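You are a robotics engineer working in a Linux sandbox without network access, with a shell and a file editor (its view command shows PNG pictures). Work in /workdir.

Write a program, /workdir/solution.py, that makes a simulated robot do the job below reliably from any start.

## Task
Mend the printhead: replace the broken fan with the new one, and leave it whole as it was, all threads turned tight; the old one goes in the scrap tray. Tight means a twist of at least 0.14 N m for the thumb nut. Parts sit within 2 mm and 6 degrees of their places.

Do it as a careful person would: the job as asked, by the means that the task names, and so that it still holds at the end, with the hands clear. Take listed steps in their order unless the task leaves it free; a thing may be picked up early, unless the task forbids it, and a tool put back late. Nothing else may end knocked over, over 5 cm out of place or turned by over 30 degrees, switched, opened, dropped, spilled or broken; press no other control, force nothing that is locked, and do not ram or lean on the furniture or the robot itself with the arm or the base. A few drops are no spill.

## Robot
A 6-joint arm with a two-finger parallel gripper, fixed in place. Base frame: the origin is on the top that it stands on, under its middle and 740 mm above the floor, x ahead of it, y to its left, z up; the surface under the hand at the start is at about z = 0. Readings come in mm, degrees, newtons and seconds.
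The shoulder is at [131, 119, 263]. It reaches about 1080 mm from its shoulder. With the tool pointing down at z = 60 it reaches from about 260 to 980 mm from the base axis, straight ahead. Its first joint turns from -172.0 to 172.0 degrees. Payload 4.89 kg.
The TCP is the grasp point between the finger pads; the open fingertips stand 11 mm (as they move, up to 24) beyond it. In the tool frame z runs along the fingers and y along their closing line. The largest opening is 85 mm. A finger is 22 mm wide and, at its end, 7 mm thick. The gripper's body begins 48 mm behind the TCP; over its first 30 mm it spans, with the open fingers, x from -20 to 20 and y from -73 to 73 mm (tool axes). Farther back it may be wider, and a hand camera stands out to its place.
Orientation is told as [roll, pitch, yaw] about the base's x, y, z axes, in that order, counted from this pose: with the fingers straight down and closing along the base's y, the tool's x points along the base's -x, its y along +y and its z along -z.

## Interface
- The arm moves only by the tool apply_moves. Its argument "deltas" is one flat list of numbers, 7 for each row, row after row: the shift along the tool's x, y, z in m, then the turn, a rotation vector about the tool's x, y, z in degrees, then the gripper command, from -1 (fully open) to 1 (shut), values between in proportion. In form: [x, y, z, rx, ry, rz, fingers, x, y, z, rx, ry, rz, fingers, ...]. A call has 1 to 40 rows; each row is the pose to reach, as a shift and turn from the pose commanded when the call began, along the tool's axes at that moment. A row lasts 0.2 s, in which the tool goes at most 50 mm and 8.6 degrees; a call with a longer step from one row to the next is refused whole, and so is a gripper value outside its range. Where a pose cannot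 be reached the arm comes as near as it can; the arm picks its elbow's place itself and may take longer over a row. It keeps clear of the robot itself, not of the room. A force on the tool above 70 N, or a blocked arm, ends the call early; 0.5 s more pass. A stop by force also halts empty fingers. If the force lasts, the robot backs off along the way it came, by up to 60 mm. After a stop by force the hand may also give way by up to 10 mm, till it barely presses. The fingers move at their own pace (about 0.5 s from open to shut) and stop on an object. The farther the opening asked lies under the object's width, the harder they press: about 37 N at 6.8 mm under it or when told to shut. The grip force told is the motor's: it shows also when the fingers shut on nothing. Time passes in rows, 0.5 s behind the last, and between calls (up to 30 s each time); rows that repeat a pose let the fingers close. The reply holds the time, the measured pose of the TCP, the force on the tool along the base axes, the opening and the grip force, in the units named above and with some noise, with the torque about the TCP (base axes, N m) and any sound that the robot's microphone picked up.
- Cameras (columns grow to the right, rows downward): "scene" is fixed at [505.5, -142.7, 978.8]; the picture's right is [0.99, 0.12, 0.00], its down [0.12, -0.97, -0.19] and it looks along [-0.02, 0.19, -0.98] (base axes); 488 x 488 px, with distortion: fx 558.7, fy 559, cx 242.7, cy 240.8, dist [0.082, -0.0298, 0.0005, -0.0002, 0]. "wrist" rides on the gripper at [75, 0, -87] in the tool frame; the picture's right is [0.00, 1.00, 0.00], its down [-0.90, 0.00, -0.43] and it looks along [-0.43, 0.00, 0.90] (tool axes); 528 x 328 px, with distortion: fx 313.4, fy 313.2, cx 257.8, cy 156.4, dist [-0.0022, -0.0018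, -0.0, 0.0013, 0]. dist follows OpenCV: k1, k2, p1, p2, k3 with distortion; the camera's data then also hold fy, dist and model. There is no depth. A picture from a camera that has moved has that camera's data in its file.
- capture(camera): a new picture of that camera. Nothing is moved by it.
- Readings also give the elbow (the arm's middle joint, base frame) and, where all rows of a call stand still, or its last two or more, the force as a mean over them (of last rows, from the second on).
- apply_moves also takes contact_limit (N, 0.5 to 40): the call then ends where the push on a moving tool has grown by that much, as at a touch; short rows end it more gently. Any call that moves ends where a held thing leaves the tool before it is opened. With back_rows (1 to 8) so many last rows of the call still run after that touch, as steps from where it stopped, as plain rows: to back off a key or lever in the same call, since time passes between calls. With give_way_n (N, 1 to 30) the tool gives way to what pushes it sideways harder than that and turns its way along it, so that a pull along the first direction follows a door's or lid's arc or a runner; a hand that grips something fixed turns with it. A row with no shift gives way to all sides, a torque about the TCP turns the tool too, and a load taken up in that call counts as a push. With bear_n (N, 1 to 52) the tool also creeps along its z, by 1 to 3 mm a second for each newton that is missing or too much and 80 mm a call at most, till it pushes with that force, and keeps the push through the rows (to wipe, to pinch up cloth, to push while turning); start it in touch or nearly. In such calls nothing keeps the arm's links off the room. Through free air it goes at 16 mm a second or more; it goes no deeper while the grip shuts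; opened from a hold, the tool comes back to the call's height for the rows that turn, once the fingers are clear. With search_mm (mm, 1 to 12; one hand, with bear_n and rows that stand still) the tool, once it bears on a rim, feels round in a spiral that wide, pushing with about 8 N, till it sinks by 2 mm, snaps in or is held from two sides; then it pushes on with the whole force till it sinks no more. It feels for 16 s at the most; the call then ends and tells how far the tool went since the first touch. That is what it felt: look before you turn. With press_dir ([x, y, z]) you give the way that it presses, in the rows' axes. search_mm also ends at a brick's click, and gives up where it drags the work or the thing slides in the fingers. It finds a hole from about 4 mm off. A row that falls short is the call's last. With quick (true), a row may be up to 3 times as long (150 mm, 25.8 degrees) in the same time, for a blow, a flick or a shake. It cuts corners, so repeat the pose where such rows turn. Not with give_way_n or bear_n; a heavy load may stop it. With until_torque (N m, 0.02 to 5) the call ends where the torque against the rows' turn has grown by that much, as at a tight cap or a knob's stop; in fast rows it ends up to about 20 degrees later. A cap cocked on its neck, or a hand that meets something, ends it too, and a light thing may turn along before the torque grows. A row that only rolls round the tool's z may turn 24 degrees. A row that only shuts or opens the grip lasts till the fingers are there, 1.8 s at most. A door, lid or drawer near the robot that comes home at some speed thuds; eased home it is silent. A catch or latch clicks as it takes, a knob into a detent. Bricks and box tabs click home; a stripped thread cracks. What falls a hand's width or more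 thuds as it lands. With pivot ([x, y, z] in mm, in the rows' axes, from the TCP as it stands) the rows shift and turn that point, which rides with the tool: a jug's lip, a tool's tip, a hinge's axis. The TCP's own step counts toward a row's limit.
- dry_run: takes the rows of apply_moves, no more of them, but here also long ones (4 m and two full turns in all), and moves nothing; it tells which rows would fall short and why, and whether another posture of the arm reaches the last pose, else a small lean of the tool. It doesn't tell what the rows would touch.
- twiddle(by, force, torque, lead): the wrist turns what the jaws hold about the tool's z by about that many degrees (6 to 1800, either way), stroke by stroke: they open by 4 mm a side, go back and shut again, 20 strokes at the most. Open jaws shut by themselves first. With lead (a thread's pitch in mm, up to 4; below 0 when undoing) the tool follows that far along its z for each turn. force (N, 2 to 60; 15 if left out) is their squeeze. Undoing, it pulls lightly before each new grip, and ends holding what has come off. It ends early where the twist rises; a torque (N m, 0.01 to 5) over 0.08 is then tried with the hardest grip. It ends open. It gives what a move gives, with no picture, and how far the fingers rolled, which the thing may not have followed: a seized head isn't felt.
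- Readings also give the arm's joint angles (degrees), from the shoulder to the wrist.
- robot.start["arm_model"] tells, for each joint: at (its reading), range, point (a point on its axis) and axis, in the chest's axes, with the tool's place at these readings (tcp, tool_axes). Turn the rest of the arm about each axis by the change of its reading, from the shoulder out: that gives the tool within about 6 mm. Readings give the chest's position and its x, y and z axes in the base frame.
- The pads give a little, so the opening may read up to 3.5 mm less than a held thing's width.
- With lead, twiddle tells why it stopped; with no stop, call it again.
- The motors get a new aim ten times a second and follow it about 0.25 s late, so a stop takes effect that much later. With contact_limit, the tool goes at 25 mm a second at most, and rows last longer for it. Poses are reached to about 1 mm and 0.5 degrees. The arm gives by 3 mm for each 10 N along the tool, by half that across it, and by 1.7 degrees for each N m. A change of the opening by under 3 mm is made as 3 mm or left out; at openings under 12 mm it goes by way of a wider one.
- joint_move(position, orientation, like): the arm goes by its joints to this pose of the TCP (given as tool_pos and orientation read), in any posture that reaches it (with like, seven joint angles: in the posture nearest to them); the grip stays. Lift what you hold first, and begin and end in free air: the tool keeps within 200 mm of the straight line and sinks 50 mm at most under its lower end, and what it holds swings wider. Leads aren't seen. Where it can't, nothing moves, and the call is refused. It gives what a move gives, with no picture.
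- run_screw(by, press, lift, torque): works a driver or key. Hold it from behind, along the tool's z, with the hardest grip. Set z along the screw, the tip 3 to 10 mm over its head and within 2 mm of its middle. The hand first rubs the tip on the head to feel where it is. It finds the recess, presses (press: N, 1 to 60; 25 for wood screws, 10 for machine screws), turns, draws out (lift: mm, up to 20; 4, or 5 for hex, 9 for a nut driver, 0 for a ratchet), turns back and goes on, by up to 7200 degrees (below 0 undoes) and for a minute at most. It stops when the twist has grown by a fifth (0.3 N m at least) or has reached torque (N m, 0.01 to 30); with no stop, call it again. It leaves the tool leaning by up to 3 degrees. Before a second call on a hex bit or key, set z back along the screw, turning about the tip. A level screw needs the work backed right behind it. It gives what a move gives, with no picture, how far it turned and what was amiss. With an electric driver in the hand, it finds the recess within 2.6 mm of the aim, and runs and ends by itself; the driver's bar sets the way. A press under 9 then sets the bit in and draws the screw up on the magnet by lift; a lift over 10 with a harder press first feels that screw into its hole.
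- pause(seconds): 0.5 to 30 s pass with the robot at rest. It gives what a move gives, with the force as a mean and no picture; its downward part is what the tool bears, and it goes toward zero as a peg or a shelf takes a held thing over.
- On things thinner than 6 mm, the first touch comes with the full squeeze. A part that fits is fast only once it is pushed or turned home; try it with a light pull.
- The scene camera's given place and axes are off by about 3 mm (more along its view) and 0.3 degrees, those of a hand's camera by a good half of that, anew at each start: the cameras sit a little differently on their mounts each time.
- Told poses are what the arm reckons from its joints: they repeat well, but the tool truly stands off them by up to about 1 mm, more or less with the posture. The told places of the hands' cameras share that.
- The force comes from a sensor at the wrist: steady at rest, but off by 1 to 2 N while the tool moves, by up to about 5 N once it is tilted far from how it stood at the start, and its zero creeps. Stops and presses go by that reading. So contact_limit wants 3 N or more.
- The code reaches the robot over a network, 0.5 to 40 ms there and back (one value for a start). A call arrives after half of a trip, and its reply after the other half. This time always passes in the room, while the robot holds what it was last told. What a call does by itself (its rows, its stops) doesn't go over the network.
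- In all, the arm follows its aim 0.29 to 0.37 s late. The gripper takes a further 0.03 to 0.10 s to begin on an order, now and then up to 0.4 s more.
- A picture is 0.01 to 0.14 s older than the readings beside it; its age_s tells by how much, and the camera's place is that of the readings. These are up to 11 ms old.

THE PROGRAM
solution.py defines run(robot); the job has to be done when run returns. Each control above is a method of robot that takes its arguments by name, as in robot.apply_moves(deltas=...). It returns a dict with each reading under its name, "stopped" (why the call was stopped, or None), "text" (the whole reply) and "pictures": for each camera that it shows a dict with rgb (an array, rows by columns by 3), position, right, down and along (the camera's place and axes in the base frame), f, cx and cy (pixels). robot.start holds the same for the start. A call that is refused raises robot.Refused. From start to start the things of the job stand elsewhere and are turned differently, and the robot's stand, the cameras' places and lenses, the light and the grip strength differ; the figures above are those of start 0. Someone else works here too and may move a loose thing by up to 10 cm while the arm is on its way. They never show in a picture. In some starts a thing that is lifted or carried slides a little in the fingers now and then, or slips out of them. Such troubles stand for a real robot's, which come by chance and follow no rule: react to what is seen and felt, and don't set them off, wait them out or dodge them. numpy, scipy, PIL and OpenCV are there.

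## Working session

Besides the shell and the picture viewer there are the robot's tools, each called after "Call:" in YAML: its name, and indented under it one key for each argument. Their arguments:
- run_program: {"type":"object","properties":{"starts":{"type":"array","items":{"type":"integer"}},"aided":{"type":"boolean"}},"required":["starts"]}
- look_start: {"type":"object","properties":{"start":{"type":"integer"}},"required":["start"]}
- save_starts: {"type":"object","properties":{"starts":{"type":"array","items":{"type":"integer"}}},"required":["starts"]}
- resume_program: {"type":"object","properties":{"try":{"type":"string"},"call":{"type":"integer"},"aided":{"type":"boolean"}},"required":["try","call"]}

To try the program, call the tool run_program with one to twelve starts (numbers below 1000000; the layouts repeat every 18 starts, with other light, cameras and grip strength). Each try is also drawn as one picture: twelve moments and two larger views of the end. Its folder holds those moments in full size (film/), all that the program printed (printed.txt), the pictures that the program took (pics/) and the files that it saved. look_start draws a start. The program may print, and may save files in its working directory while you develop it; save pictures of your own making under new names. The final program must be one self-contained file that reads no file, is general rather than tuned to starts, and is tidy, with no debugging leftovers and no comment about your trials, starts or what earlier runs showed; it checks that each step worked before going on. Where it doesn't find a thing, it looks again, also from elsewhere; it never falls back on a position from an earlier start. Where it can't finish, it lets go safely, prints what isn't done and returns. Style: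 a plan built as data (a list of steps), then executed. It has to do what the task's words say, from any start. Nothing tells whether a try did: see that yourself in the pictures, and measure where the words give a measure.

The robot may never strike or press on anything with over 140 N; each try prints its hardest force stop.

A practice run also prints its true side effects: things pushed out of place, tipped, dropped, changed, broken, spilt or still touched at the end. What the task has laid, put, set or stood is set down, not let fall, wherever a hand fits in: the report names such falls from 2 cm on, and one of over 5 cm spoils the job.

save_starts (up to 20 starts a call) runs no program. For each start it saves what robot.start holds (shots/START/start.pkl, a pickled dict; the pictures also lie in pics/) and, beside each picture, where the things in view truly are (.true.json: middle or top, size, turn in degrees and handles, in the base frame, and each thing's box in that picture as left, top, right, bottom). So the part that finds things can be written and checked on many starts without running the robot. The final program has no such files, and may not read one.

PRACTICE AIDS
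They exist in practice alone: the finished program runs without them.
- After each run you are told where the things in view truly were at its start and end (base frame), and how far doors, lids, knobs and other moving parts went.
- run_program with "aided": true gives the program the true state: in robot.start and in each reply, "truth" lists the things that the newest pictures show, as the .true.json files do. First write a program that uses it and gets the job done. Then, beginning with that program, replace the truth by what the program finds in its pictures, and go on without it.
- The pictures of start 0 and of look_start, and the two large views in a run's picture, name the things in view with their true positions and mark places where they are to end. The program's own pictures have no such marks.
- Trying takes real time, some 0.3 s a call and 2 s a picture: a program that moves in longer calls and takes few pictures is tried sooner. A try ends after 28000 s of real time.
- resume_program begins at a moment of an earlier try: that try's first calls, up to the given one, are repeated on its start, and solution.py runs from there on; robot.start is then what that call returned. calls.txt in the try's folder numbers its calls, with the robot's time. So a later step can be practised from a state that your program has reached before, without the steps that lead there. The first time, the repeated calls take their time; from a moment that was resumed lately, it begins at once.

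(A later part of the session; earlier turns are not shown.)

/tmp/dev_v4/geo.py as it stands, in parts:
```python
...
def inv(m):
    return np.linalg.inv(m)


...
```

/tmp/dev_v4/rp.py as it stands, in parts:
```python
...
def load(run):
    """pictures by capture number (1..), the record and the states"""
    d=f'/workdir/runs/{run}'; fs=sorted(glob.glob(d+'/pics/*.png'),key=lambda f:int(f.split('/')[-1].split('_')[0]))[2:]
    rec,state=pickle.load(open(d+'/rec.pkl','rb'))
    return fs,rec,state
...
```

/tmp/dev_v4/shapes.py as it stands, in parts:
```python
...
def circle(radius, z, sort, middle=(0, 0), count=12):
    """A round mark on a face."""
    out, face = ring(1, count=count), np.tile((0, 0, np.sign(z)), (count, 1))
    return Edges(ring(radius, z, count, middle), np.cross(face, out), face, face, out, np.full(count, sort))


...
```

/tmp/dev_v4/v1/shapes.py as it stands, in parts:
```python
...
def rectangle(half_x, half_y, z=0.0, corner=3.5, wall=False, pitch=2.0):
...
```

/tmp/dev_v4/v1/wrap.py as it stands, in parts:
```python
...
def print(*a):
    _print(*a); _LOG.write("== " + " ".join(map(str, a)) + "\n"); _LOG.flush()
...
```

Call:
run_program:
  starts: [112,113,114,115,116,117,118,119,120,121,122,123]

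```text
start 112: the program ran to its end; ended at 1070 s after 434 calls; force stops 1, the hardest at 70 N; side effects: none; picture: runs/043_start112/film.png
truly, at the start (base frame, mm): new fan middle [641.0, 158.0, 8.0], turned -104.0 degrees; fan duct middle [520.0, 80.0, 68.0], turned 0.0 degrees; fan guard middle [510.0, 80.0, 79.0], turned 0.0 degrees; thumb nut middle [530.0, 100.0, 91.0], turned 0.0 degrees; thumb nut middle [490.0, 60.0, 91.0], turned 0.0 degrees; broken fan middle [510.0, 80.0, 54.0], turned 0.0 degrees; scrap tray top [722.0, 31.0, 4.0], turned 171.0 degrees; leaflet middle [500.0, 333.0, 133.0], turned -1.0 degrees; scrap tray middle [722.0, 31.0, 15.0], turned 171.0 degrees
truly, at the end (base frame, mm): new fan middle [510.0, 80.0, 53.0], turned 180.0 degrees; fan duct middle [520.0, 80.0, 68.0], turned 0.0 degrees; fan guard middle [510.0, 80.0, 79.0], turned 0.0 degrees; thumb nut middle [530.0, 100.0, 91.0], turned 19.0 degrees; thumb nut middle [490.0, 60.0, 91.0], turned 24.0 degrees; broken fan middle [722.0, 31.0, 12.0], turned -9.0 degrees; scrap tray top [722.0, 31.0, 4.0], turned 171.0 degrees; leaflet middle [500.0, 333.0, 133.0], turned -1.0 degrees; scrap tray middle [722.0, 31.0, 15.0], turned 171.0 degrees
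done: find the printhead
done: feel the bench's height
done: measure the printhead
done: find the scrap tray
done: find the new fan
done: note what else stands on the bench
done: undo the first nut
done: lay the first nut aside
done: undo the second nut
done: lay the second nut aside
done: take the guard off
done: take the duct off
done: put the broken fan in the scrap tray
done: fit the new fan
fit the duct: the duct is not where it was
done: fit the duct
done: fit the guard
done: screw the first nut on
done: screw the second nut on
done: tighten the first nut
done: tighten the second nut
done: inspect the printhead

start 113: the program ran to its end; ended at 1078 s after 495 calls; force stops 0; side effects: none; picture: runs/043_start113/film.png
truly, at the start (base frame, mm): new fan middle [165.0, -540.0, 8.0], turned -83.0 degrees; fan duct middle [180.0, -419.0, 68.0], turned -90.0 degrees; fan guard middle [180.0, -410.0, 79.0], turned -90.0 degrees; thumb nut middle [200.0, -430.0, 91.0], turned -90.0 degrees; thumb nut middle [160.0, -390.0, 91.0], turned -90.0 degrees; broken fan middle [180.0, -410.0, 54.0], turned -90.0 degrees; scrap tray top [185.0, -670.0, 4.0], turned -90.0 degrees; scrap tray middle [185.0, -670.0, 15.0], turned -90.0 degrees
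truly, at the end (base frame, mm): new fan middle [180.0, -410.0, 53.0], turned -90.0 degrees; fan duct middle [180.0, -420.0, 68.0], turned -90.0 degrees; fan guard middle [180.0, -410.0, 79.0], turned -90.0 degrees; thumb nut middle [200.0, -430.0, 91.0], turned -79.0 degrees; thumb nut middle [160.0, -390.0, 91.0], turned -80.0 degrees; broken fan middle [185.0, -671.0, 12.0], turned -90.0 degrees; scrap tray top [185.0, -670.0, 4.0], turned -90.0 degrees; leaflet middle [479.0, -449.0, 133.0], turned -84.0 degrees; scrap tray middle [185.0, -670.0, 15.0], turned -90.0 degrees
done: find the printhead
done: feel the bench's height
done: measure the printhead
done: find the scrap tray
done: find the new fan
done: note what else stands on the bench
done: undo the first nut
done: lay the first nut aside
done: undo the second nut
done: lay the second nut aside
done: take the guard off
done: take the duct off
done: put the broken fan in the scrap tray
done: fit the new fan
done: fit the duct
done: fit the guard
done: screw the first nut on
done: screw the second nut on
done: tighten the first nut
done: tighten the second nut
done: inspect the printhead

start 114: the program ran to its end; ended at 1073 s after 445 calls; force stops 0; side effects: none; picture: runs/043_start114/film.png
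truly, at the start (base frame, mm): new fan middle [467.0, -314.0, 8.0], turned 53.0 degrees; fan duct middle [353.0, -311.0, 68.0], turned -45.0 degrees; fan guard middle [346.0, -304.0, 79.0], turned -45.0 degrees; thumb nut middle [375.0, -304.0, 91.0], turned -45.0 degrees; thumb nut middle [318.0, -304.0, 91.0], turned -45.0 degrees; broken fan middle [346.0, -304.0, 54.0], turned -45.0 degrees; scrap tray top [433.0, -455.0, 4.0], turned 69.0 degrees; scrap tray middle [433.0, -455.0, 15.0], turned 69.0 degrees
truly, at the end (base frame, mm): new fan middle [347.0, -305.0, 53.0], turned 45.0 degrees; fan duct middle [353.0, -311.0, 68.0], turned -45.0 degrees; fan guard middle [347.0, -304.0, 79.0], turned -45.0 degrees; thumb nut middle [375.0, -304.0, 91.0], turned 21.0 degrees; thumb nut middle [318.0, -304.0, 91.0], turned -37.0 degrees; broken fan middle [435.0, -457.0, 12.0], turned -111.0 degrees; scrap tray top [433.0, -455.0, 4.0], turned 69.0 degrees; scrap tray middle [433.0, -455.0, 15.0], turned 69.0 degrees; leaflet middle [603.0, -144.0, 133.0], turned -37.0 degrees
done: find the printhead
done: feel the bench's height
done: measure the printhead
done: find the scrap tray
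done: find the new fan
done: note what else stands on the bench
done: undo the first nut
done: lay the first nut aside
done: undo the second nut
done: lay the second nut aside
done: take the guard off
done: take the duct off
done: put the broken fan in the scrap tray
done: fit the new fan
done: fit the duct
done: fit the guard
screw the first nut on: the nut 1 is not where it was
done: screw the first nut on
done: screw the second nut on
done: tighten the first nut
done: tighten the second nut
done: inspect the printhead

start 115: the program ran to its end; ended at 1016 s after 391 calls; force stops 0; side effects: none; picture: runs/043_start115/film.png
truly, at the start (base frame, mm): new fan middle [546.0, -333.0, 8.0], turned 45.0 degrees; fan duct middle [495.0, -240.0, 68.0], turned -45.0 degrees; fan guard middle [488.0, -233.0, 79.0], turned -45.0 degrees; thumb nut middle [516.0, -233.0, 91.0], turned -45.0 degrees; thumb nut middle [460.0, -233.0, 91.0], turned -45.0 degrees; broken fan middle [488.0, -233.0, 54.0], turned -45.0 degrees; scrap tray top [675.0, -414.0, 4.0], turned -45.0 degrees; leaflet middle [714.0, -145.0, 133.0], turned -49.0 degrees
truly, at the end (base frame, mm): new fan middle [488.0, -234.0, 53.0], turned 45.0 degrees; fan duct middle [495.0, -240.0, 68.0], turned -45.0 degrees; fan guard middle [488.0, -234.0, 79.0], turned -45.0 degrees; thumb nut middle [516.0, -233.0, 91.0], turned 39.0 degrees; thumb nut middle [460.0, -233.0, 91.0], turned -31.0 degrees; broken fan middle [676.0, -415.0, 12.0], turned -45.0 degrees; scrap tray top [675.0, -414.0, 4.0], turned -45.0 degrees; leaflet middle [714.0, -145.0, 133.0], turned -49.0 degrees; scrap tray middle [675.0, -414.0, 15.0], turned -45.0 degrees
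done: find the printhead
done: feel the bench's height
done: measure the printhead
done: find the scrap tray
done: find the new fan
done: note what else stands on the bench
done: undo the first nut
done: lay the first nut aside
done: undo the second nut
done: lay the second nut aside
done: take the guard off
done: take the duct off
done: put the broken fan in the scrap tray
done: fit the new fan
done: fit the duct
done: fit the guard
done: screw the first nut on
done: screw the second nut on
done: tighten the first nut
done: tighten the second nut
done: inspect the printhead

start 116: the program ran to its end; ended at 1063 s after 391 calls; force stops 0; side effects: none; picture: runs/043_start116/film.png
truly, at the start (base frame, mm): new fan middle [634.0, 139.0, 8.0], turned -128.0 degrees; fan duct middle [520.0, 80.0, 68.0], turned 0.0 degrees; fan guard middle [510.0, 80.0, 79.0], turned 0.0 degrees; thumb nut middle [530.0, 100.0, 91.0], turned 0.0 degrees; thumb nut middle [490.0, 60.0, 91.0], turned 0.0 degrees; broken fan middle [510.0, 80.0, 54.0], turned 0.0 degrees; scrap tray top [770.0, 85.0, 4.0], turned 0.0 degrees; leaflet middle [600.0, 383.0, 133.0], turned 5.0 degrees; thing middle [70.0, 374.0, 83.0], turned 180.0 degrees
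truly, at the end (base frame, mm): new fan middle [510.0, 80.0, 53.0], turned -90.0 degrees; fan duct middle [520.0, 80.0, 68.0], turned 0.0 degrees; fan guard middle [510.0, 80.0, 79.0], turned 0.0 degrees; thumb nut middle [530.0, 100.0, 91.0], turned 4.0 degrees; thumb nut middle [490.0, 60.0, 91.0], turned -1.0 degrees; broken fan middle [771.0, 84.0, 12.0], turned 0.0 degrees; scrap tray top [770.0, 85.0, 4.0], turned 0.0 degrees; leaflet middle [600.0, 383.0, 133.0], turned 5.0 degrees; scrap tray middle [770.0, 85.0, 15.0], turned 0.0 degrees
done: find the printhead
done: feel the bench's height
done: measure the printhead
done: find the scrap tray
done: find the new fan
done: note what else stands on the bench
done: undo the first nut
done: lay the first nut aside
done: undo the second nut
done: lay the second nut aside
done: take the guard off
done: take the duct off
done: put the broken fan in the scrap tray
done: fit the new fan
done: fit the duct
done: fit the guard
done: screw the first nut on
done: screw the second nut on
done: tighten the first nut
done: tighten the second nut
done: inspect the printhead

start 117: the program ran to its end; ended at 1052 s after 416 calls; force stops 0; side effects: none; picture: runs/043_start117/film.png
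truly, at the start (base frame, mm): new fan middle [547.0, -369.0, 8.0], turned -9.0 degrees; fan duct middle [424.0, -311.0, 68.0], turned -45.0 degrees; fan guard middle [417.0, -304.0, 79.0], turned -45.0 degrees; thumb nut middle [445.0, -304.0, 91.0], turned -45.0 degrees; thumb nut middle [389.0, -304.0, 91.0], turned -45.0 degrees; broken fan middle [417.0, -304.0, 54.0], turned -45.0 degrees; scrap tray top [605.0, -484.0, 4.0], turned -45.0 degrees; leaflet middle [586.0, -76.0, 133.0], turned -40.0 degrees
truly, at the end (base frame, mm): new fan middle [417.0, -304.0, 53.0], turned -45.0 degrees; fan duct middle [424.0, -311.0, 68.0], turned -45.0 degrees; fan guard middle [417.0, -304.0, 79.0], turned -45.0 degrees; thumb nut middle [445.0, -304.0, 91.0], turned -39.0 degrees; thumb nut middle [389.0, -304.0, 91.0], turned -18.0 degrees; broken fan middle [606.0, -485.0, 12.0], turned -45.0 degrees; scrap tray top [605.0, -484.0, 4.0], turned -45.0 degrees; leaflet middle [586.0, -76.0, 133.0], turned -40.0 degrees; scrap tray middle [605.0, -484.0, 15.0], turned -45.0 degrees
done: find the printhead
done: feel the bench's height
done: measure the printhead
done: find the scrap tray
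done: find the new fan
done: note what else stands on the bench
done: undo the first nut
done: lay the first nut aside
done: undo the second nut
done: lay the second nut aside
done: take the guard off
done: take the duct off
done: put the broken fan in the scrap tray
done: fit the new fan
done: fit the duct
done: fit the guard
done: screw the first nut on
done: screw the second nut on
done: tighten the first nut
done: tighten the second nut
done: inspect the printhead

start 118: the program ran to its end; ended at 1009 s after 360 calls; force stops 0; side effects: none; picture: runs/043_start118/film.png
truly, at the start (base frame, mm): new fan middle [197.0, 811.0, 8.0], turned 66.0 degrees; fan duct middle [180.0, 680.0, 68.0], turned -90.0 degrees; fan guard middle [180.0, 690.0, 79.0], turned -90.0 degrees; thumb nut middle [200.0, 670.0, 91.0], turned -90.0 degrees; thumb nut middle [160.0, 710.0, 91.0], turned -90.0 degrees; broken fan middle [180.0, 690.0, 54.0], turned -90.0 degrees; scrap tray top [185.0, 430.0, 4.0], turned -90.0 degrees
truly, at the end (base frame, mm): new fan middle [180.0, 690.0, 53.0], turned 90.0 degrees; fan duct middle [180.0, 681.0, 68.0], turned -90.0 degrees; fan guard middle [180.0, 690.0, 79.0], turned -90.0 degrees; thumb nut middle [200.0, 670.0, 91.0], turned -89.0 degrees; thumb nut middle [160.0, 710.0, 91.0], turned 63.0 degrees; broken fan middle [185.0, 431.0, 12.0], turned -90.0 degrees; scrap tray top [185.0, 430.0, 4.0], turned -90.0 degrees; scrap tray middle [185.0, 430.0, 15.0], turned -90.0 degrees; leaflet middle [496.0, 594.0, 133.0], turned -82.0 degrees
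done: find the printhead
done: feel the bench's height
done: measure the printhead
done: find the scrap tray
done: find the new fan
done: note what else stands on the bench
done: undo the first nut
done: lay the first nut aside
done: undo the second nut
done: lay the second nut aside
done: take the guard off
done: take the duct off
done: put the broken fan in the scrap tray
done: fit the new fan
done: fit the duct
done: fit the guard
done: screw the first nut on
done: screw the second nut on
done: tighten the first nut
done: tighten the second nut
done: inspect the printhead

start 119: the program ran to its end; ended at 1042 s after 417 calls; force stops 0; side effects: none; picture: runs/043_start119/film.png
truly, at the start (base frame, mm): new fan middle [312.0, -306.0, 8.0], turned 84.0 degrees; fan duct middle [424.0, -240.0, 68.0], turned -45.0 degrees; fan guard middle [417.0, -233.0, 79.0], turned -45.0 degrees; thumb nut middle [445.0, -233.0, 91.0], turned -45.0 degrees; thumb nut middle [389.0, -233.0, 91.0], turned -45.0 degrees; broken fan middle [417.0, -233.0, 54.0], turned -45.0 degrees; scrap tray top [557.0, -392.0, 4.0], turned -99.0 degrees; leaflet middle [624.0, 21.0, 133.0], turned -52.0 degrees; scrap tray middle [557.0, -392.0, 15.0], turned -99.0 degrees
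truly, at the end (base frame, mm): new fan middle [418.0, -233.0, 53.0], turned 135.0 degrees; fan duct middle [424.0, -240.0, 68.0], turned -45.0 degrees; fan guard middle [418.0, -233.0, 79.0], turned -45.0 degrees; thumb nut middle [445.0, -233.0, 91.0], turned -34.0 degrees; thumb nut middle [389.0, -233.0, 91.0], turned -23.0 degrees; broken fan middle [557.0, -393.0, 12.0], turned -99.0 degrees; scrap tray top [557.0, -392.0, 4.0], turned -99.0 degrees; scrap tray middle [557.0, -392.0, 15.0], turned -99.0 degrees; leaflet middle [624.0, 21.0, 133.0], turned -52.0 degrees
done: find the printhead
done: feel the bench's height
done: measure the printhead
done: find the scrap tray
done: find the new fan
done: note what else stands on the bench
done: undo the first nut
done: lay the first nut aside
done: undo the second nut
done: lay the second nut aside
done: take the guard off
done: take the duct off
done: put the broken fan in the scrap tray
done: fit the new fan
done: fit the duct
done: fit the guard
done: screw the first nut on
done: screw the second nut on
done: tighten the first nut
done: tighten the second nut
done: inspect the printhead

start 120: the program ran to its end; ended at 1057 s after 368 calls; force stops 0; side effects: none; picture: runs/043_start120/film.png
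truly, at the start (base frame, mm): new fan middle [67.0, 725.0, 8.0], turned -50.0 degrees; fan duct middle [180.0, 781.0, 68.0], turned -90.0 degrees; fan guard middle [180.0, 790.0, 79.0], turned -90.0 degrees; thumb nut middle [200.0, 770.0, 91.0], turned -90.0 degrees; thumb nut middle [160.0, 810.0, 91.0], turned -90.0 degrees; broken fan middle [180.0, 790.0, 54.0], turned -90.0 degrees; scrap tray top [185.0, 530.0, 4.0], turned -90.0 degrees; thing middle [504.0, 330.0, 83.0], turned 90.0 degrees
truly, at the end (base frame, mm): new fan middle [180.0, 790.0, 53.0], turned 0.0 degrees; fan duct middle [179.0, 781.0, 68.0], turned -91.0 degrees; fan guard middle [180.0, 790.0, 79.0], turned -90.0 degrees; thumb nut middle [200.0, 770.0, 91.0], turned -54.0 degrees; thumb nut middle [160.0, 810.0, 91.0], turned 51.0 degrees; broken fan middle [185.0, 530.0, 12.0], turned -91.0 degrees; scrap tray top [185.0, 530.0, 4.0], turned -90.0 degrees; leaflet middle [475.0, 788.0, 133.0], turned -93.0 degrees; scrap tray middle [185.0, 530.0, 15.0], turned -90.0 degrees
done: find the printhead
done: feel the bench's height
done: measure the printhead
done: find the scrap tray
done: find the new fan
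done: note what else stands on the bench
done: undo the first nut
done: lay the first nut aside
done: undo the second nut
done: lay the second nut aside
done: take the guard off
done: take the duct off
done: put the broken fan in the scrap tray
done: fit the new fan
done: fit the duct
done: fit the guard
done: screw the first nut on
done: screw the second nut on
done: tighten the first nut
done: tighten the second nut
done: inspect the printhead

start 121: the program ran to its end; ended at 1360 s after 852 calls; force stops 0; side effects: head nut1 on the floor; picture: runs/043_start121/film.png
truly, at the start (base frame, mm): new fan middle [37.0, 780.0, 8.0], turned -125.0 degrees; fan duct middle [180.0, 780.0, 68.0], turned -90.0 degrees; fan guard middle [180.0, 790.0, 79.0], turned -90.0 degrees; thumb nut middle [200.0, 770.0, 91.0], turned -90.0 degrees; thumb nut middle [160.0, 810.0, 91.0], turned -90.0 degrees; broken fan middle [180.0, 790.0, 54.0], turned -90.0 degrees; scrap tray top [186.0, 556.0, 4.0], turned 69.0 degrees; scrap tray middle [186.0, 556.0, 15.0], turned 69.0 degrees; stepper driver middle [195.0, 176.0, 18.0], turned -90.0 degrees; stepper driver middle [145.0, 176.0, 18.0], turned -90.0 degrees; thing middle [505.0, 330.0, 83.0], turned 90.0 degrees; plug-in relay middle [195.0, 132.0, 18.0], turned -90.0 degrees; blade fuse middle [145.0, 132.0, 16.0], turned -90.0 degrees
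truly, at the end (base frame, mm): new fan middle [180.0, 790.0, 54.0], turned -90.0 degrees; fan duct middle [180.0, 781.0, 68.0], turned -90.0 degrees; fan guard middle [180.0, 790.0, 79.0], turned -90.0 degrees; thumb nut middle [200.0, 770.0, 91.0], turned -82.0 degrees; broken fan middle [187.0, 557.0, 12.0], turned -111.0 degrees; scrap tray top [186.0, 556.0, 4.0], turned 69.0 degrees; leaflet middle [424.0, 803.0, 133.0], turned -87.0 degrees; scrap tray middle [186.0, 556.0, 15.0], turned 69.0 degrees; thing middle [505.0, 330.0, 83.0], turned 90.0 degrees
done: find the printhead
done: feel the bench's height
done: measure the printhead
done: find the scrap tray
done: find the new fan
done: note what else stands on the bench
done: undo the first nut
done: lay the first nut aside
done: undo the second nut
done: lay the second nut aside
done: take the guard off
done: take the duct off
done: put the broken fan in the scrap tray
done: fit the new fan
done: fit the duct
done: fit the guard
screw the first nut on: the nut 1 is not where it was
done: screw the first nut on
screw the second nut on: the part slipped out of the fingers
screw the second nut on: the nut 2 is nowhere to be seen
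screw the second nut on: the nut 2 is nowhere to be seen
screw the second nut on: the nut 2 is nowhere to be seen
screw the second nut on: the nut 2 is nowhere to be seen
Not done: screw the second nut on; tighten the first nut; tighten the second nut; inspect the printhead

start 122: the program ran to its end; ended at 1024 s after 399 calls; force stops 1, the hardest at 70 N; side effects: none; picture: runs/043_start122/film.png
truly, at the start (base frame, mm): new fan middle [530.0, -29.0, 8.0], turned -150.0 degrees; fan duct middle [470.0, 80.0, 68.0], turned 0.0 degrees; fan guard middle [460.0, 80.0, 79.0], turned 0.0 degrees; thumb nut middle [480.0, 100.0, 91.0], turned 0.0 degrees; thumb nut middle [440.0, 60.0, 91.0], turned 0.0 degrees; broken fan middle [460.0, 80.0, 54.0], turned 0.0 degrees; scrap tray top [720.0, 85.0, 4.0], turned 0.0 degrees; leaflet middle [455.0, 327.0, 133.0], turned 19.0 degrees; thing middle [20.0, 374.0, 83.0], turned 180.0 degrees
truly, at the end (base frame, mm): new fan middle [460.0, 80.0, 53.0], turned -90.0 degrees; fan duct middle [470.0, 80.0, 68.0], turned 0.0 degrees; fan guard middle [460.0, 80.0, 79.0], turned 0.0 degrees; thumb nut middle [480.0, 100.0, 91.0], turned 36.0 degrees; thumb nut middle [440.0, 60.0, 91.0], turned 18.0 degrees; broken fan middle [721.0, 84.0, 12.0], turned 0.0 degrees; scrap tray top [720.0, 85.0, 4.0], turned 0.0 degrees; leaflet middle [455.0, 327.0, 133.0], turned 19.0 degrees; scrap tray middle [720.0, 85.0, 15.0], turned 0.0 degrees
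done: find the printhead
done: feel the bench's height
done: measure the printhead
done: find the scrap tray
done: find the new fan
done: note what else stands on the bench
done: undo the first nut
done: lay the first nut aside
done: undo the second nut
done: lay the second nut aside
done: take the guard off
done: take the duct off
done: put the broken fan in the scrap tray
done: fit the new fan
done: fit the duct
done: fit the guard
done: screw the first nut on
done: screw the second nut on
done: tighten the first nut
done: tighten the second nut
done: inspect the printhead

start 123: the program ran to its end; ended at 1057 s after 393 calls; force stops 0; side effects: none; picture: runs/043_start123/film.png
truly, at the start (base frame, mm): new fan middle [232.0, 647.0, 8.0], turned 93.0 degrees; fan duct middle [180.0, 780.0, 68.0], turned -90.0 degrees; fan guard middle [180.0, 790.0, 79.0], turned -90.0 degrees; thumb nut middle [200.0, 770.0, 91.0], turned -90.0 degrees; thumb nut middle [160.0, 810.0, 91.0], turned -90.0 degrees; broken fan middle [180.0, 790.0, 54.0], turned -90.0 degrees; scrap tray top [185.0, 530.0, 4.0], turned -90.0 degrees; scrap tray middle [185.0, 530.0, 15.0], turned -90.0 degrees
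truly, at the end (base frame, mm): new fan middle [180.0, 790.0, 53.0], turned 90.0 degrees; fan duct middle [180.0, 781.0, 68.0], turned -90.0 degrees; fan guard middle [180.0, 790.0, 79.0], turned -90.0 degrees; thumb nut middle [200.0, 770.0, 91.0], turned -65.0 degrees; thumb nut middle [160.0, 810.0, 91.0], turned 44.0 degrees; broken fan middle [185.0, 530.0, 12.0], turned -89.0 degrees; scrap tray top [185.0, 530.0, 4.0], turned -90.0 degrees; scrap tray middle [185.0, 530.0, 15.0], turned -90.0 degrees; leaflet middle [514.0, 742.0, 133.0], turned -91.0 degrees
done: find the printhead
done: feel the bench's height
done: measure the printhead
done: find the scrap tray
done: find the new fan
done: note what else stands on the bench
done: undo the first nut
done: lay the first nut aside
done: undo the second nut
done: lay the second nut aside
done: take the guard off
done: take the duct off
done: put the broken fan in the scrap tray
done: fit the new fan
done: fit the duct
done: fit the guard
done: screw the first nut on
done: screw the second nut on
done: tighten the first nut
done: tighten the second nut
done: inspect the printhead
```

```bash
cd /workdir && wc -l solution.py && rm -rf /tmp/dev_v5 && cp -r dev /tmp/dev_v5 && cp solution.py /tmp/solution_v5.py; ls runs/043_start112; head -5 runs/043_start112/calls.txt | cut -c1-250; for s in 112 122; do grep -n -i -B2 -A3 "limit at\|70 N" runs/043_start$s/calls.txt | cut -c1-260; done; grep -n -i -B8 -A3 "left the tool" runs/043_start121/calls.txt | cut -c1-260
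```

```text
1884 solution.py
calls.txt
film
film.png
pics
printed.txt
solution.py
1 0.0 s capture
2 0.1 s dry_run
3 0.1 s dry_run
4 5.5 s apply_moves
5 5.5 s capture
```

View /workdir/runs/043_start121/film.png

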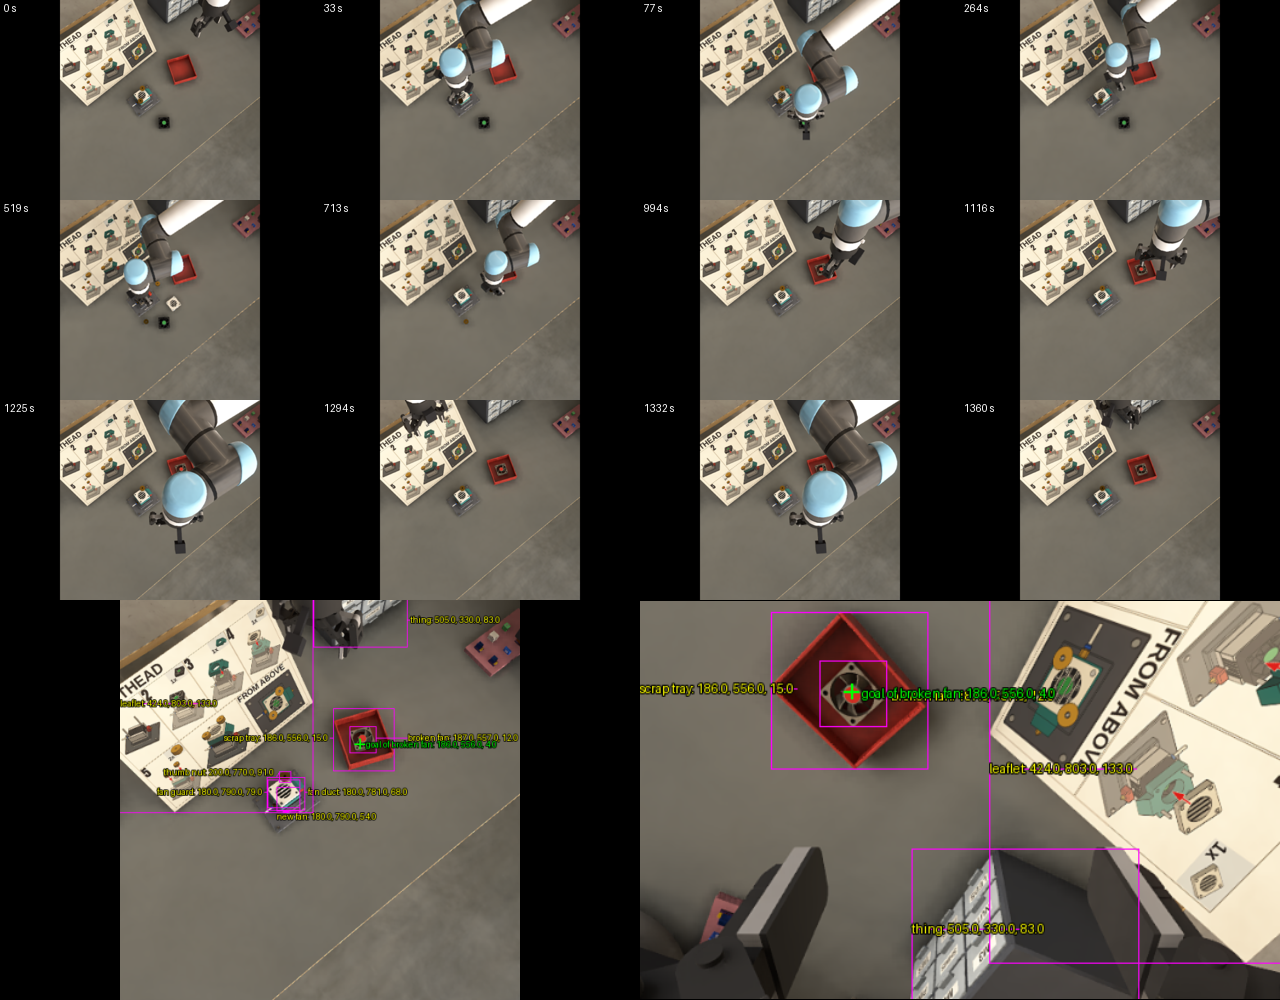

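```bash
cd /workdir && cat > /tmp/nd.py <<'E'
import glob,re,pickle,numpy as np,sys
sys.path.insert(0,'/workdir/dev')
rows=[]
for f in sorted(glob.glob('/workdir/runs/*/trace.txt')):
    run=int(f.split('/')[-2][:3])
    if run<20: continue
    try: rec,st=pickle.load(open(f.replace('trace.txt','rec.pkl'),'rb'))
    except Exception: continue
    heads=[v['head'] for v in st.values() if v['head'] is not None]
    if not heads: continue
    H=np.linalg.inv(heads[-1]); L=open(f).read().split('\n'); held=None; pos=None; inj=False
    for i,l in enumerate(L):
        m=re.match(r'   # held (.*?) \[',l)
        if m: held=m[1]
        if 'INJECT' in l: inj=True
        m=re.match(r'\d+ apply \[.*?\] t[\d.]+ \[(.*?)\] \[(.*?)\]',l)
        if m: pos=np.array(m[1].split(','),float); ori=np.array(m[2].split(','),float)
        if l.startswith('==') and 'slipped' in l:
            if held and held.startswith('nut'):
                found=None
                for k in L[i+1:]:
                    m=re.match(r'   # identify '+held+r' \[(.*?)\] yaw \S+ tilt (\S+) merit (\S+)',k)
                    if m and float(m[3])>0.55: found=np.array(m[1].split(),float),float(m[2]); break
                    if 'nowhere' in k: break
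                p=(H@np.r_[pos,1])[:3]
                q=None if found is None else (H@np.r_[found[0],1])[:3]
                rows.append((p[2]-29,f.split('/')[-2],'inj' if inj else 'real',p[:2].round(),int(np.hypot(*ori[:2])),None if q is None else (q.round(),int(found[1]),int(np.hypot(*(q-p)[:2])))))
            inj=False
rows.sort(key=lambda r:r[0])
for r in rows: print(int(r[0]),*r[1:])
E
python3 /tmp/nd.py; grep -c . runs/043_start121/calls.txt; grep -n twiddle runs/043_start121/calls.txt | tail -3;  grep -n twiddle runs/043_start112/calls.txt | tr '\n' ';'; echo;  grep -n twiddle runs/043_start122/calls.txt | tr '\n' ';'
```

```text
6 039_start56 real [ 101. -109.] 50 (array([  90., -133.,    8.]), 0, 26)
7 034_start83 real [-100.   27.] 0 (array([-100.,   28.,    7.]), 179, 0)
8 031_start67 real [ 134. -149.] 40 (array([ 113., -151.,    8.]), 0, 20)
10 036_start70 real [ 41. 102.] 0 (array([ 43., 101.,   7.]), 0, 2)
15 021_start28 real [30. 89.] 0 (array([30., 89.,  8.]), 0, 0)
20 034_start83 real [-114.  -43.] 0 (array([-113.,  -40.,    8.]), 179, 2)
31 030_start74 real [-99. -29.] 0 (array([-97., -25.,   8.]), 0, 4)
32 039_start55 inj [130. -21.] 0 (array([138., -11.,   7.]), 179, 12)
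33 034_start83 real [-114.   98.] 0 (array([-113.,   99.,    7.]), 179, 1)
33 039_start72 inj [  45. -148.] 49 (array([  67., -151.,    7.]), 179, 22)
34 022_start28 real [30. 90.] 0 (array([29., 80.,  8.]), 0, 9)
34 022_start34 inj [ 40. 101.] 0 (array([38., 90.,  8.]), 0, 11)
34 039_start62 inj [35. 80.] 0 (array([ 34., 101.,   9.]), 42, 20)
34 039_start55 inj [-20. -73.] 0 (array([-39., -84.,   7.]), 179, 22)
35 031_start67 inj [108. -89.] 45 (array([105., -76.,  11.]), 90, 13)
35 030_start74 inj [101.  11.] 0 (array([102.,  11.,   8.]), 0, 0)
35 021_start26 inj [58. 62.] 0 (array([70., 84.,  9.]), 42, 25)
35 022_start27 inj [51. 92.] 0 (array([46., 82.,  7.]), 0, 11)
35 021_start22 real [-21. -89.] 0 (array([-21., -90.,   7.]), 0, 0)
35 041_start90 real [59. 90.] 0 (array([48., 64., 11.]), 89, 29)
35 032_start62 real [  78. -123.] 0 (array([  86., -151.,    9.]), 41, 29)
35 035_start86 real [-97.  22.] 1 (array([-111.,    6.,    8.]), 179, 20)
35 021_start21 inj [20. 89.] 0 (array([18., 83.,  8.]), 0, 6)
35 039_start54 real [50. 74.] 0 (array([51., 84.,  9.]), 42, 10)
35 036_start74 inj [ 154. -142.] 0 (array([ 182., -125.,    8.]), 179, 32)
35 030_start63 inj [-22. -86.] 0 (array([-20., -74.,   8.]), 0, 11)
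35 021_start26 inj [38. 91.] 0 (array([35., 79.,  7.]), 0, 12)
35 032_start62 real [-20. -83.] 0 (array([-15., -61.,  11.]), 75, 22)
35 039_start56 inj [99. 21.] 0 (array([68., 16., 12.]), 154, 32)
35 035_start86 real [160. -55.] 49 (array([117., -62.,   8.]), 179, 44)
35 020_start20 inj [90. 21.] 0 (array([100., -19.,   7.]), 179, 42)
35 020_start20 inj [-95. -30.] 0 (array([-85., -28.,   7.]), 0, 9)
36 030_start74 inj [-97. -25.] 0 (array([-98., -25.,   7.]), 0, 1)
36 039_start54 inj [140.  80.] 30 (array([145.,  79.,  11.]), 89, 5)
36 039_start54 inj [182.  48.] 40 (array([174.,  60.,  11.]), 90, 14)
36 030_start74 inj [-98. -24.] 0 (array([-98., -24.,   8.]), 0, 0)
36 035_start88 real [109. -32.] 0 (array([ 83., -40.,  10.]), 42, 26)
36 031_start68 inj [ -69. -155.] 39 (array([ -65., -128.,    7.]), 179, 27)
37 031_start72 real [59. 92.] 35 (array([ 53., 104.,   7.]), 179, 13)
37 039_start55 inj [120. -34.] 50 (array([137., -11.,   8.]), 179, 28)
37 031_start70 inj [ 88. -48.] 0 (array([112., -75.,  11.]), 89, 36)
38 020_start19 inj [ 144. -126.] 40 (array([ 140., -107.,    8.]), 179, 20)
38 039_start55 inj [144. -96.] 38 (array([106., -86.,   7.]), 179, 39)
39 032_start62 real [ 128. -110.] 29 (array([180., -69.,   7.]), 179, 65)
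39 031_start67 real [135. -98.] 3 (array([121., -90.,  11.]), 89, 16)
39 031_start67 real [127. -89.] 0 (array([120., -85.,  11.]), 90, 7)
39 039_start55 inj [ 113. -149.] 40 (array([  77., -151.,    7.]), 179, 35)
40 042_start101 real [-98. -28.] 0 (array([-79., -25.,  11.]), 90, 19)
42 030_start74 real [-81. -24.] 0 (array([-99., -24.,   8.]), 0, 17)
42 021_start19 inj [118.  83.] 19 (array([114., 109.,   8.]), 179, 26)
42 039_start62 inj [ 19. 111.] 9 (array([ 36., 106.,   7.]), 0, 17)
42 036_start78 inj [-65. -64.] 17 (array([-81., -77.,   8.]), 179, 20)
42 039_start72 inj [ -14. -134.] 26 (array([ -29., -131.,    7.]), 179, 15)
43 036_start78 inj [  66. -154.] 34 (array([  55., -148.,   11.]), 90, 12)
43 020_start19 real [128. 116.] 11 (array([153.,  42.,   8.]), 179, 77)
43 021_start19 inj [105.  49.] 18 (array([107.,  51.,   7.]), 179, 3)
44 021_start26 inj [33. 73.] 0 (array([32., 74.,  9.]), 42, 1)
45 020_start19 inj [162. -93.] 13 (array([ 169., -108.,    8.]), 179, 16)
45 024_start48 real [-20. -78.] 0 (array([-21., -88.,   7.]), 0, 9)
46 039_start72 inj [143.  20.] 34 (array([141.,  75.,   7.]), 179, 55)
46 024_start51 real [-19. -76.] 0 (array([-20., -85.,   8.]), 0, 9)
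47 036_start75 inj [-19. -75.] 0 (array([  7., -70.,   7.]), 179, 26)
48 021_start19 inj [  92. -100.] 2 (array([115., -78.,   9.]), 40, 31)
53 035_start83 real [ 85. 127.] 35 (array([ 67., 120.,   9.]), 41, 18)
55 020_start25 inj [64. 41.] 0 (array([85., 51.,  8.]), 0, 22)
55 020_start19 inj [31. 76.] 19 (array([22., 60., 12.]), 89, 18)
61 032_start62 real [-40. -98.] 4 (array([-25., -71.,   7.]), 179, 31)
66 036_start74 inj [84. 13.] 0 (array([87., 15., 11.]), 90, 3)
67 039_start60 inj [ 34. 114.] 9 (array([ 73., 116.,   8.]), 179, 39)
68 031_start72 real [  3. -71.] 0 (array([ 12., -94.,   7.]), 0, 23)
80 039_start57 inj [-20. -56.] 0 (array([-21., -35.,  17.]), 92, 21)
84 039_start58 inj [-20. -55.] 0 (array([-20., -46.,  13.]), 0, 8)
85 023_start41 real [20. 56.] 0 (array([ 23., 189.,   7.]), 0, 133)
86 034_start83 real [ 47. 196.] 21 (array([ 24., 200.,   7.]), 179, 23)
89 032_start62 real [ -1. -44.] 0 (array([ 12., -60.,   7.]), 0, 21)
91 039_start72 inj [-50.  -5.] 0 (array([  51., -204.,    7.]), 179, 222)
92 031_start72 inj [-49.  -5.] 0 (array([ -98., -123.,    7.]), 179, 127)
92 036_start72 inj [-50.  -5.] 0 None
95 031_start67 inj [-35. -55.] 0 (array([-32., -80.,   8.]), 179, 25)
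95 042_start109 real [25. 57.] 0 (array([31., 72., 11.]), 90, 16)
96 036_start78 inj [-28. -27.] 0 (array([-120.,  -37.,    8.]), 179, 92)
96 021_start19 inj [21. 39.] 0 (array([ 46., 115.,   7.]), 179, 79)
96 031_start72 inj [-20. -25.] 0 (array([ -98., -123.,    7.]), 179, 125)
96 036_start72 inj [-21. -25.] 0 None
96 039_start58 inj [23. 36.] 0 (array([-18., 135.,   7.]), 179, 107)
96 031_start67 inj [45. 21.] 0 (array([45., 33., 17.]), 90, 12)
96 030_start74 real [-42. -21.] 0 (array([-125.,  -43.,   11.]), 90, 85)
96 031_start72 inj [25. 28.] 0 (array([ 45., 107.,   7.]), 179, 81)
96 020_start19 inj [20. 40.] 0 (array([17., 54., 11.]), 92, 14)
96 039_start72 inj [33. 43.] 0 (array([43., 89.,  7.]), 179, 46)
96 031_start70 inj [24. 38.] 0 (array([ 30., 165.,   7.]), 179, 127)
96 022_start32 inj [-21. -38.] 0 (array([   6., -189.,    7.]), 179, 154)
96 039_start72 inj [-20. -26.] 0 (array([  51., -204.,    7.]), 179, 192)
96 031_start68 inj [-20. -37.] 0 (array([-123., -117.,   11.]), 89, 130)
96 020_start25 inj [-49. -24.] 0 (array([-132.,  -22.,    8.]), 179, 82)
97 039_start56 inj [-46. -24.] 0 (array([-56., -68.,  11.]), 90, 44)
97 039_start58 inj [-29. -48.] 0 (array([136., 203.,  74.]), 57, 299)
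97 031_start70 inj [20. 18.] 0 (array([20., 20., 97.]), 0, 1)
97 031_start70 inj [22. 20.] 0 (array([194., -47.,  11.]), 90, 184)
97 036_start70 inj [20. 20.] 0 (array([20., 20., 96.]), 0, 0)
97 023_start40 real [22. 25.] 0 (array([-20., -89.,   8.]), 0, 121)
97 031_start70 inj [20. 19.] 0 (array([172., -71.,  11.]), 89, 176)
97 030_start64 inj [22. 38.] 0 None
97 039_start57 inj [21. 19.] 0 (array([ 18., 194.,  10.]), 40, 174)
97 036_start71 inj [20. 19.] 0 (array([20., 20., 96.]), 0, 1)
97 031_start72 inj [-21. -20.] 0 (array([-20., -20.,  96.]), 0, 0)
98 030_start74 real [-19. -20.] 0 (array([-20., -20.,  97.]), 0, 0)
98 036_start78 inj [-20. -20.] 0 (array([-20., -20.,  96.]), 0, 0)
101 020_start19 inj [44. 19.] 1 (array([159.,  74.,  12.]), 89, 126)
102 042_start101 real [-43.   4.] 0 (array([-41., 120.,   8.]), 179, 116)
120 042_start101 real [ 45. 132.] 47 (array([ 91., 154.,   8.]), 179, 50)
852
128:128 443.5 s twiddle
372:372 791.4 s twiddle
377:377 868.3 s twiddle
90:90 151.7 s twiddle;95:95 224.6 s twiddle;100:100 255.2 s twiddle;128:128 342.9 s twiddle;137:137 419.8 s twiddle;142:142 450.5 s twiddle;377:377 773.1 s twiddle;382:382 850.2 s twiddle;402:402 932.7 s twiddle;407:407 986.0 s twiddle;412:412 1023.4 s twiddle;421:421 1045.7 s twiddle;428:428 1063.7 s twiddle;
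97:97 147.9 s twiddle;102:102 218.4 s twiddle;107:107 249.1 s twiddle;131:131 338.3 s twiddle;138:138 410.9 s twiddle;143:143 441.8 s twiddle;340:340 727.2 s twiddle;345:345 799.5 s twiddle;350:350 816.4 s twiddle;372:372 899.5 s twiddle;378:378 978.2 s twiddle;386:386 999.7 s twiddle;393:393 1018.1 s twiddle;
```

```bash
cd /workdir && python3 - <<'E'
import cv2,numpy as np
ims=[cv2.resize(cv2.imread(f'runs/042_start{s}/map.png'),(330,330),interpolation=cv2.INTER_AREA) for s in (99,100,101,102,103,104,105,106,107,108,109,111)]
for im in ims: cv2.circle(im,(165,165),3,(0,255,0),-1); cv2.rectangle(im,(0,0),(329,329),(255,255,255),1)
cv2.imwrite('/tmp/m0.png',np.vstack([np.hstack(ims[k:k+4]) for k in (0,4,8)]))
E
```

```text
(no output)
```

View /tmp/m0.png

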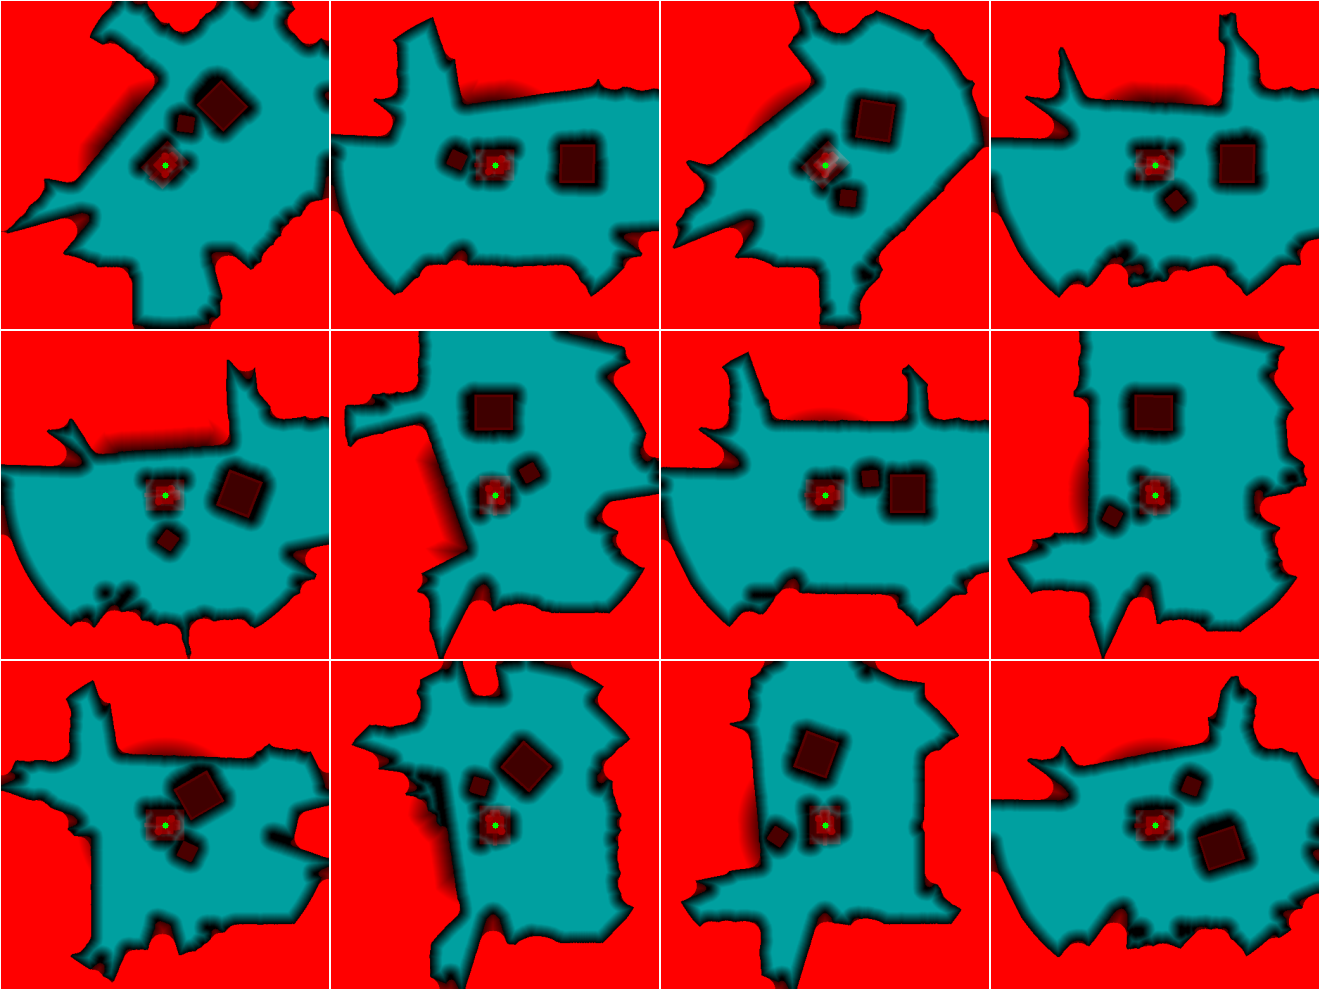

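```bash
cd /workdir && cat dev/exp.py; sed -n '398,413p' runs/043_start112/calls.txt | tr '\n' ';'; echo; sed -n '338,351p' runs/043_start122/calls.txt | tr '\n' ';'; echo; cat > /tmp/tw2.py <<'E'
import glob,pickle,numpy as np,collections
c=collections.Counter()
for f in sorted(glob.glob('/workdir/runs/0[2-4]*/rec.pkl')):
    try: rec,st=pickle.load(open(f,'rb'))
    except Exception: continue
    for n,kw,r in rec:
        if n=='twiddle': c[(kw['by'],kw['torque'],(r['stopped'] or '')[:60])]+=1
for k,v in sorted(c.items()): print(v,k)
E
python3 /tmp/tw2.py
```

```text
import sys,re
# build an experiment: geo+arm + given body
parts=[open('/workdir/dev/geo.py').read(), open('/workdir/dev/arm.py').read().split('#--\n',1)[1]]
parts.append('''
import pickle
np.set_printoptions(precision=1, suppress=True, linewidth=200)
LOG=[]
class Spy:
    def __init__(s,r):
        s.r=r; s.Refused=r.Refused; s.start=dict(r.start); s.last=r.start
        if "tool_pos" not in s.start: s.start.update(r.pause(seconds=.5))
        s.start["pictures"]=r.capture(camera="wrist")["pictures"]
        s.start.setdefault("arm_model",{"point":[[60,0,0]]}); s.start.setdefault("chest position",[0,0,263])
    def __getattr__(s,n):
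        def c(**k):
            r=getattr(s.r,n)(**k)
            if n!="capture": s.last=r
            if "out of reach" in r["text"] or r.get("heard") or "left the" in (r.get("stopped") or ""): print("   !!",[l for l in r["text"].split("\\n") if "reach" in l or "heard" in l or "left" in l])
            return r
        return c
def snap(robot,tag,cam="wrist"):
    r=robot.capture(camera=cam); r["reading"]={k:v for k,v in robot.last.items() if k!="pictures"}
    LOG.append((tag,r)); pickle.dump(LOG,open("log.pkl","wb")); return r
def tr(r,name):
    return [(x['centre'],x['yaw'],x['tilt']) for x in r.get('truth',[]) if x['name']==name and 'centre' in x]
''')
parts.append(open(sys.argv[1]).read())
open('/workdir/solution.py','w').write('\n'.join(parts))
398 869.5 s apply_moves;399 869.5 s capture;400 871.5 s apply_moves;401 871.5 s capture;402 932.7 s twiddle;403 932.7 s capture;404 937.6 s apply_moves;405 939.8 s apply_moves;406 940.8 s apply_moves;407 986.0 s twiddle;408 987.1 s apply_moves;409 987.1 s capture;410 989.2 s apply_moves;411 990.2 s apply_moves;412 1023.4 s twiddle;413 1023.4 s capture;
338 666.0 s apply_moves;339 666.0 s capture;340 727.2 s twiddle;341 727.3 s capture;342 732.4 s apply_moves;343 734.6 s apply_moves;344 735.6 s apply_moves;345 799.5 s twiddle;346 800.6 s apply_moves;347 800.6 s capture;348 804.3 s apply_moves;349 805.3 s apply_moves;350 816.4 s twiddle;351 816.5 s capture;
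512 (-1800, 0.5, '')
254 (-1800, 0.5, 'it has come off its thread and is still held')
6 (-1800, 0.5, 'it turns too hard, or the strokes slip, at about 0.41 N m')
3 (-1800, 0.5, 'it turns too hard, or the strokes slip, at about 0.42 N m')
7 (-1800, 0.5, 'it turns too hard, or the strokes slip, at about 0.43 N m')
5 (100, 0.23, 'the twist at the wrist rose to the torque asked for')
5 (100, 0.26, '')
123 (100, 0.26, 'the twist at the wrist rose to the torque asked for')
210 (1800, 0.2, '')
1 (1800, 0.2, 'the force on the tool passed its limit at 70 N (the readings')
207 (1800, 0.2, 'the twist at the wrist rose to the torque asked for')
```

```bash
cd /workdir && cat > /tmp/x1.py <<'E'
def show(r):
    print(r["t"],r["tool_pos"],r["orientation"],r["ft_force"],r["wrist_torque"],r["grip_width"],r["finger_force"],r["joint angles"][6],r.get("fingers rolled"),r.get("strokes"),r.get("stopped"),r.get("heard"))
def run(robot):
    show(robot.start)
    r=robot.capture(camera="wrist")
    print([(x['name'],x['centre'],x['yaw'],x['tilt']) for x in r.get('truth',[]) if 'centre' in x and ('nut' in x['name'] or 'guard' in x['name'])])
E
python3 dev/exp.py /tmp/x1.py
```

```text
(no output)
```

Call:
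resume_program:
  try: "043_start112"
  call: 407
  aided: true

```text
start 112: the program ran to its end; ended at 986 s after 1 calls; force stops 1, the hardest at 70 N; side effects: head nut1 is still touched; picture: runs/044_start112/film.png
truly, at the start (base frame, mm): new fan middle [641.0, 158.0, 8.0], turned -104.0 degrees; fan duct middle [520.0, 80.0, 68.0], turned 0.0 degrees; fan guard middle [510.0, 80.0, 79.0], turned 0.0 degrees; thumb nut middle [530.0, 100.0, 91.0], turned 0.0 degrees; thumb nut middle [490.0, 60.0, 91.0], turned 0.0 degrees; broken fan middle [510.0, 80.0, 54.0], turned 0.0 degrees; scrap tray top [722.0, 31.0, 4.0], turned 171.0 degrees; leaflet middle [500.0, 333.0, 133.0], turned -1.0 degrees; scrap tray middle [722.0, 31.0, 15.0], turned 171.0 degrees
truly, at the end (base frame, mm): new fan middle [510.0, 80.0, 54.0], turned 180.0 degrees; fan duct middle [520.0, 80.0, 68.0], turned 0.0 degrees; fan guard middle [510.0, 80.0, 79.0], turned 0.0 degrees; thumb nut middle [530.0, 100.0, 91.0], turned 23.0 degrees; thumb nut middle [490.0, 60.0, 92.0], turned -21.0 degrees; broken fan middle [722.0, 31.0, 12.0], turned -9.0 degrees; scrap tray top [722.0, 31.0, 4.0], turned 171.0 degrees; scrap tray middle [722.0, 31.0, 15.0], turned 171.0 degrees; leaflet middle [500.0, 333.0, 133.0], turned -1.0 degrees
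986.0 [490.3, 60.2, 113.2] [-0.4, 0.1, 14.9] [0.0, 0.6, -0.5] [-0.04, -0.03, 0.01] 21.8 36.6 -24.7 770.0 5 the force on the tool passed its limit at 70 N (the readings are from after the stop); the commanded pose is now the measured one None
[('fan guard', [510.0, 80.0, 79.0], 0.0, 0), ('thumb nut', [530.0, 100.0, 91.0], 23.0, 0), ('thumb nut', [490.0, 60.0, 92.0], -21.0, 0)]
```

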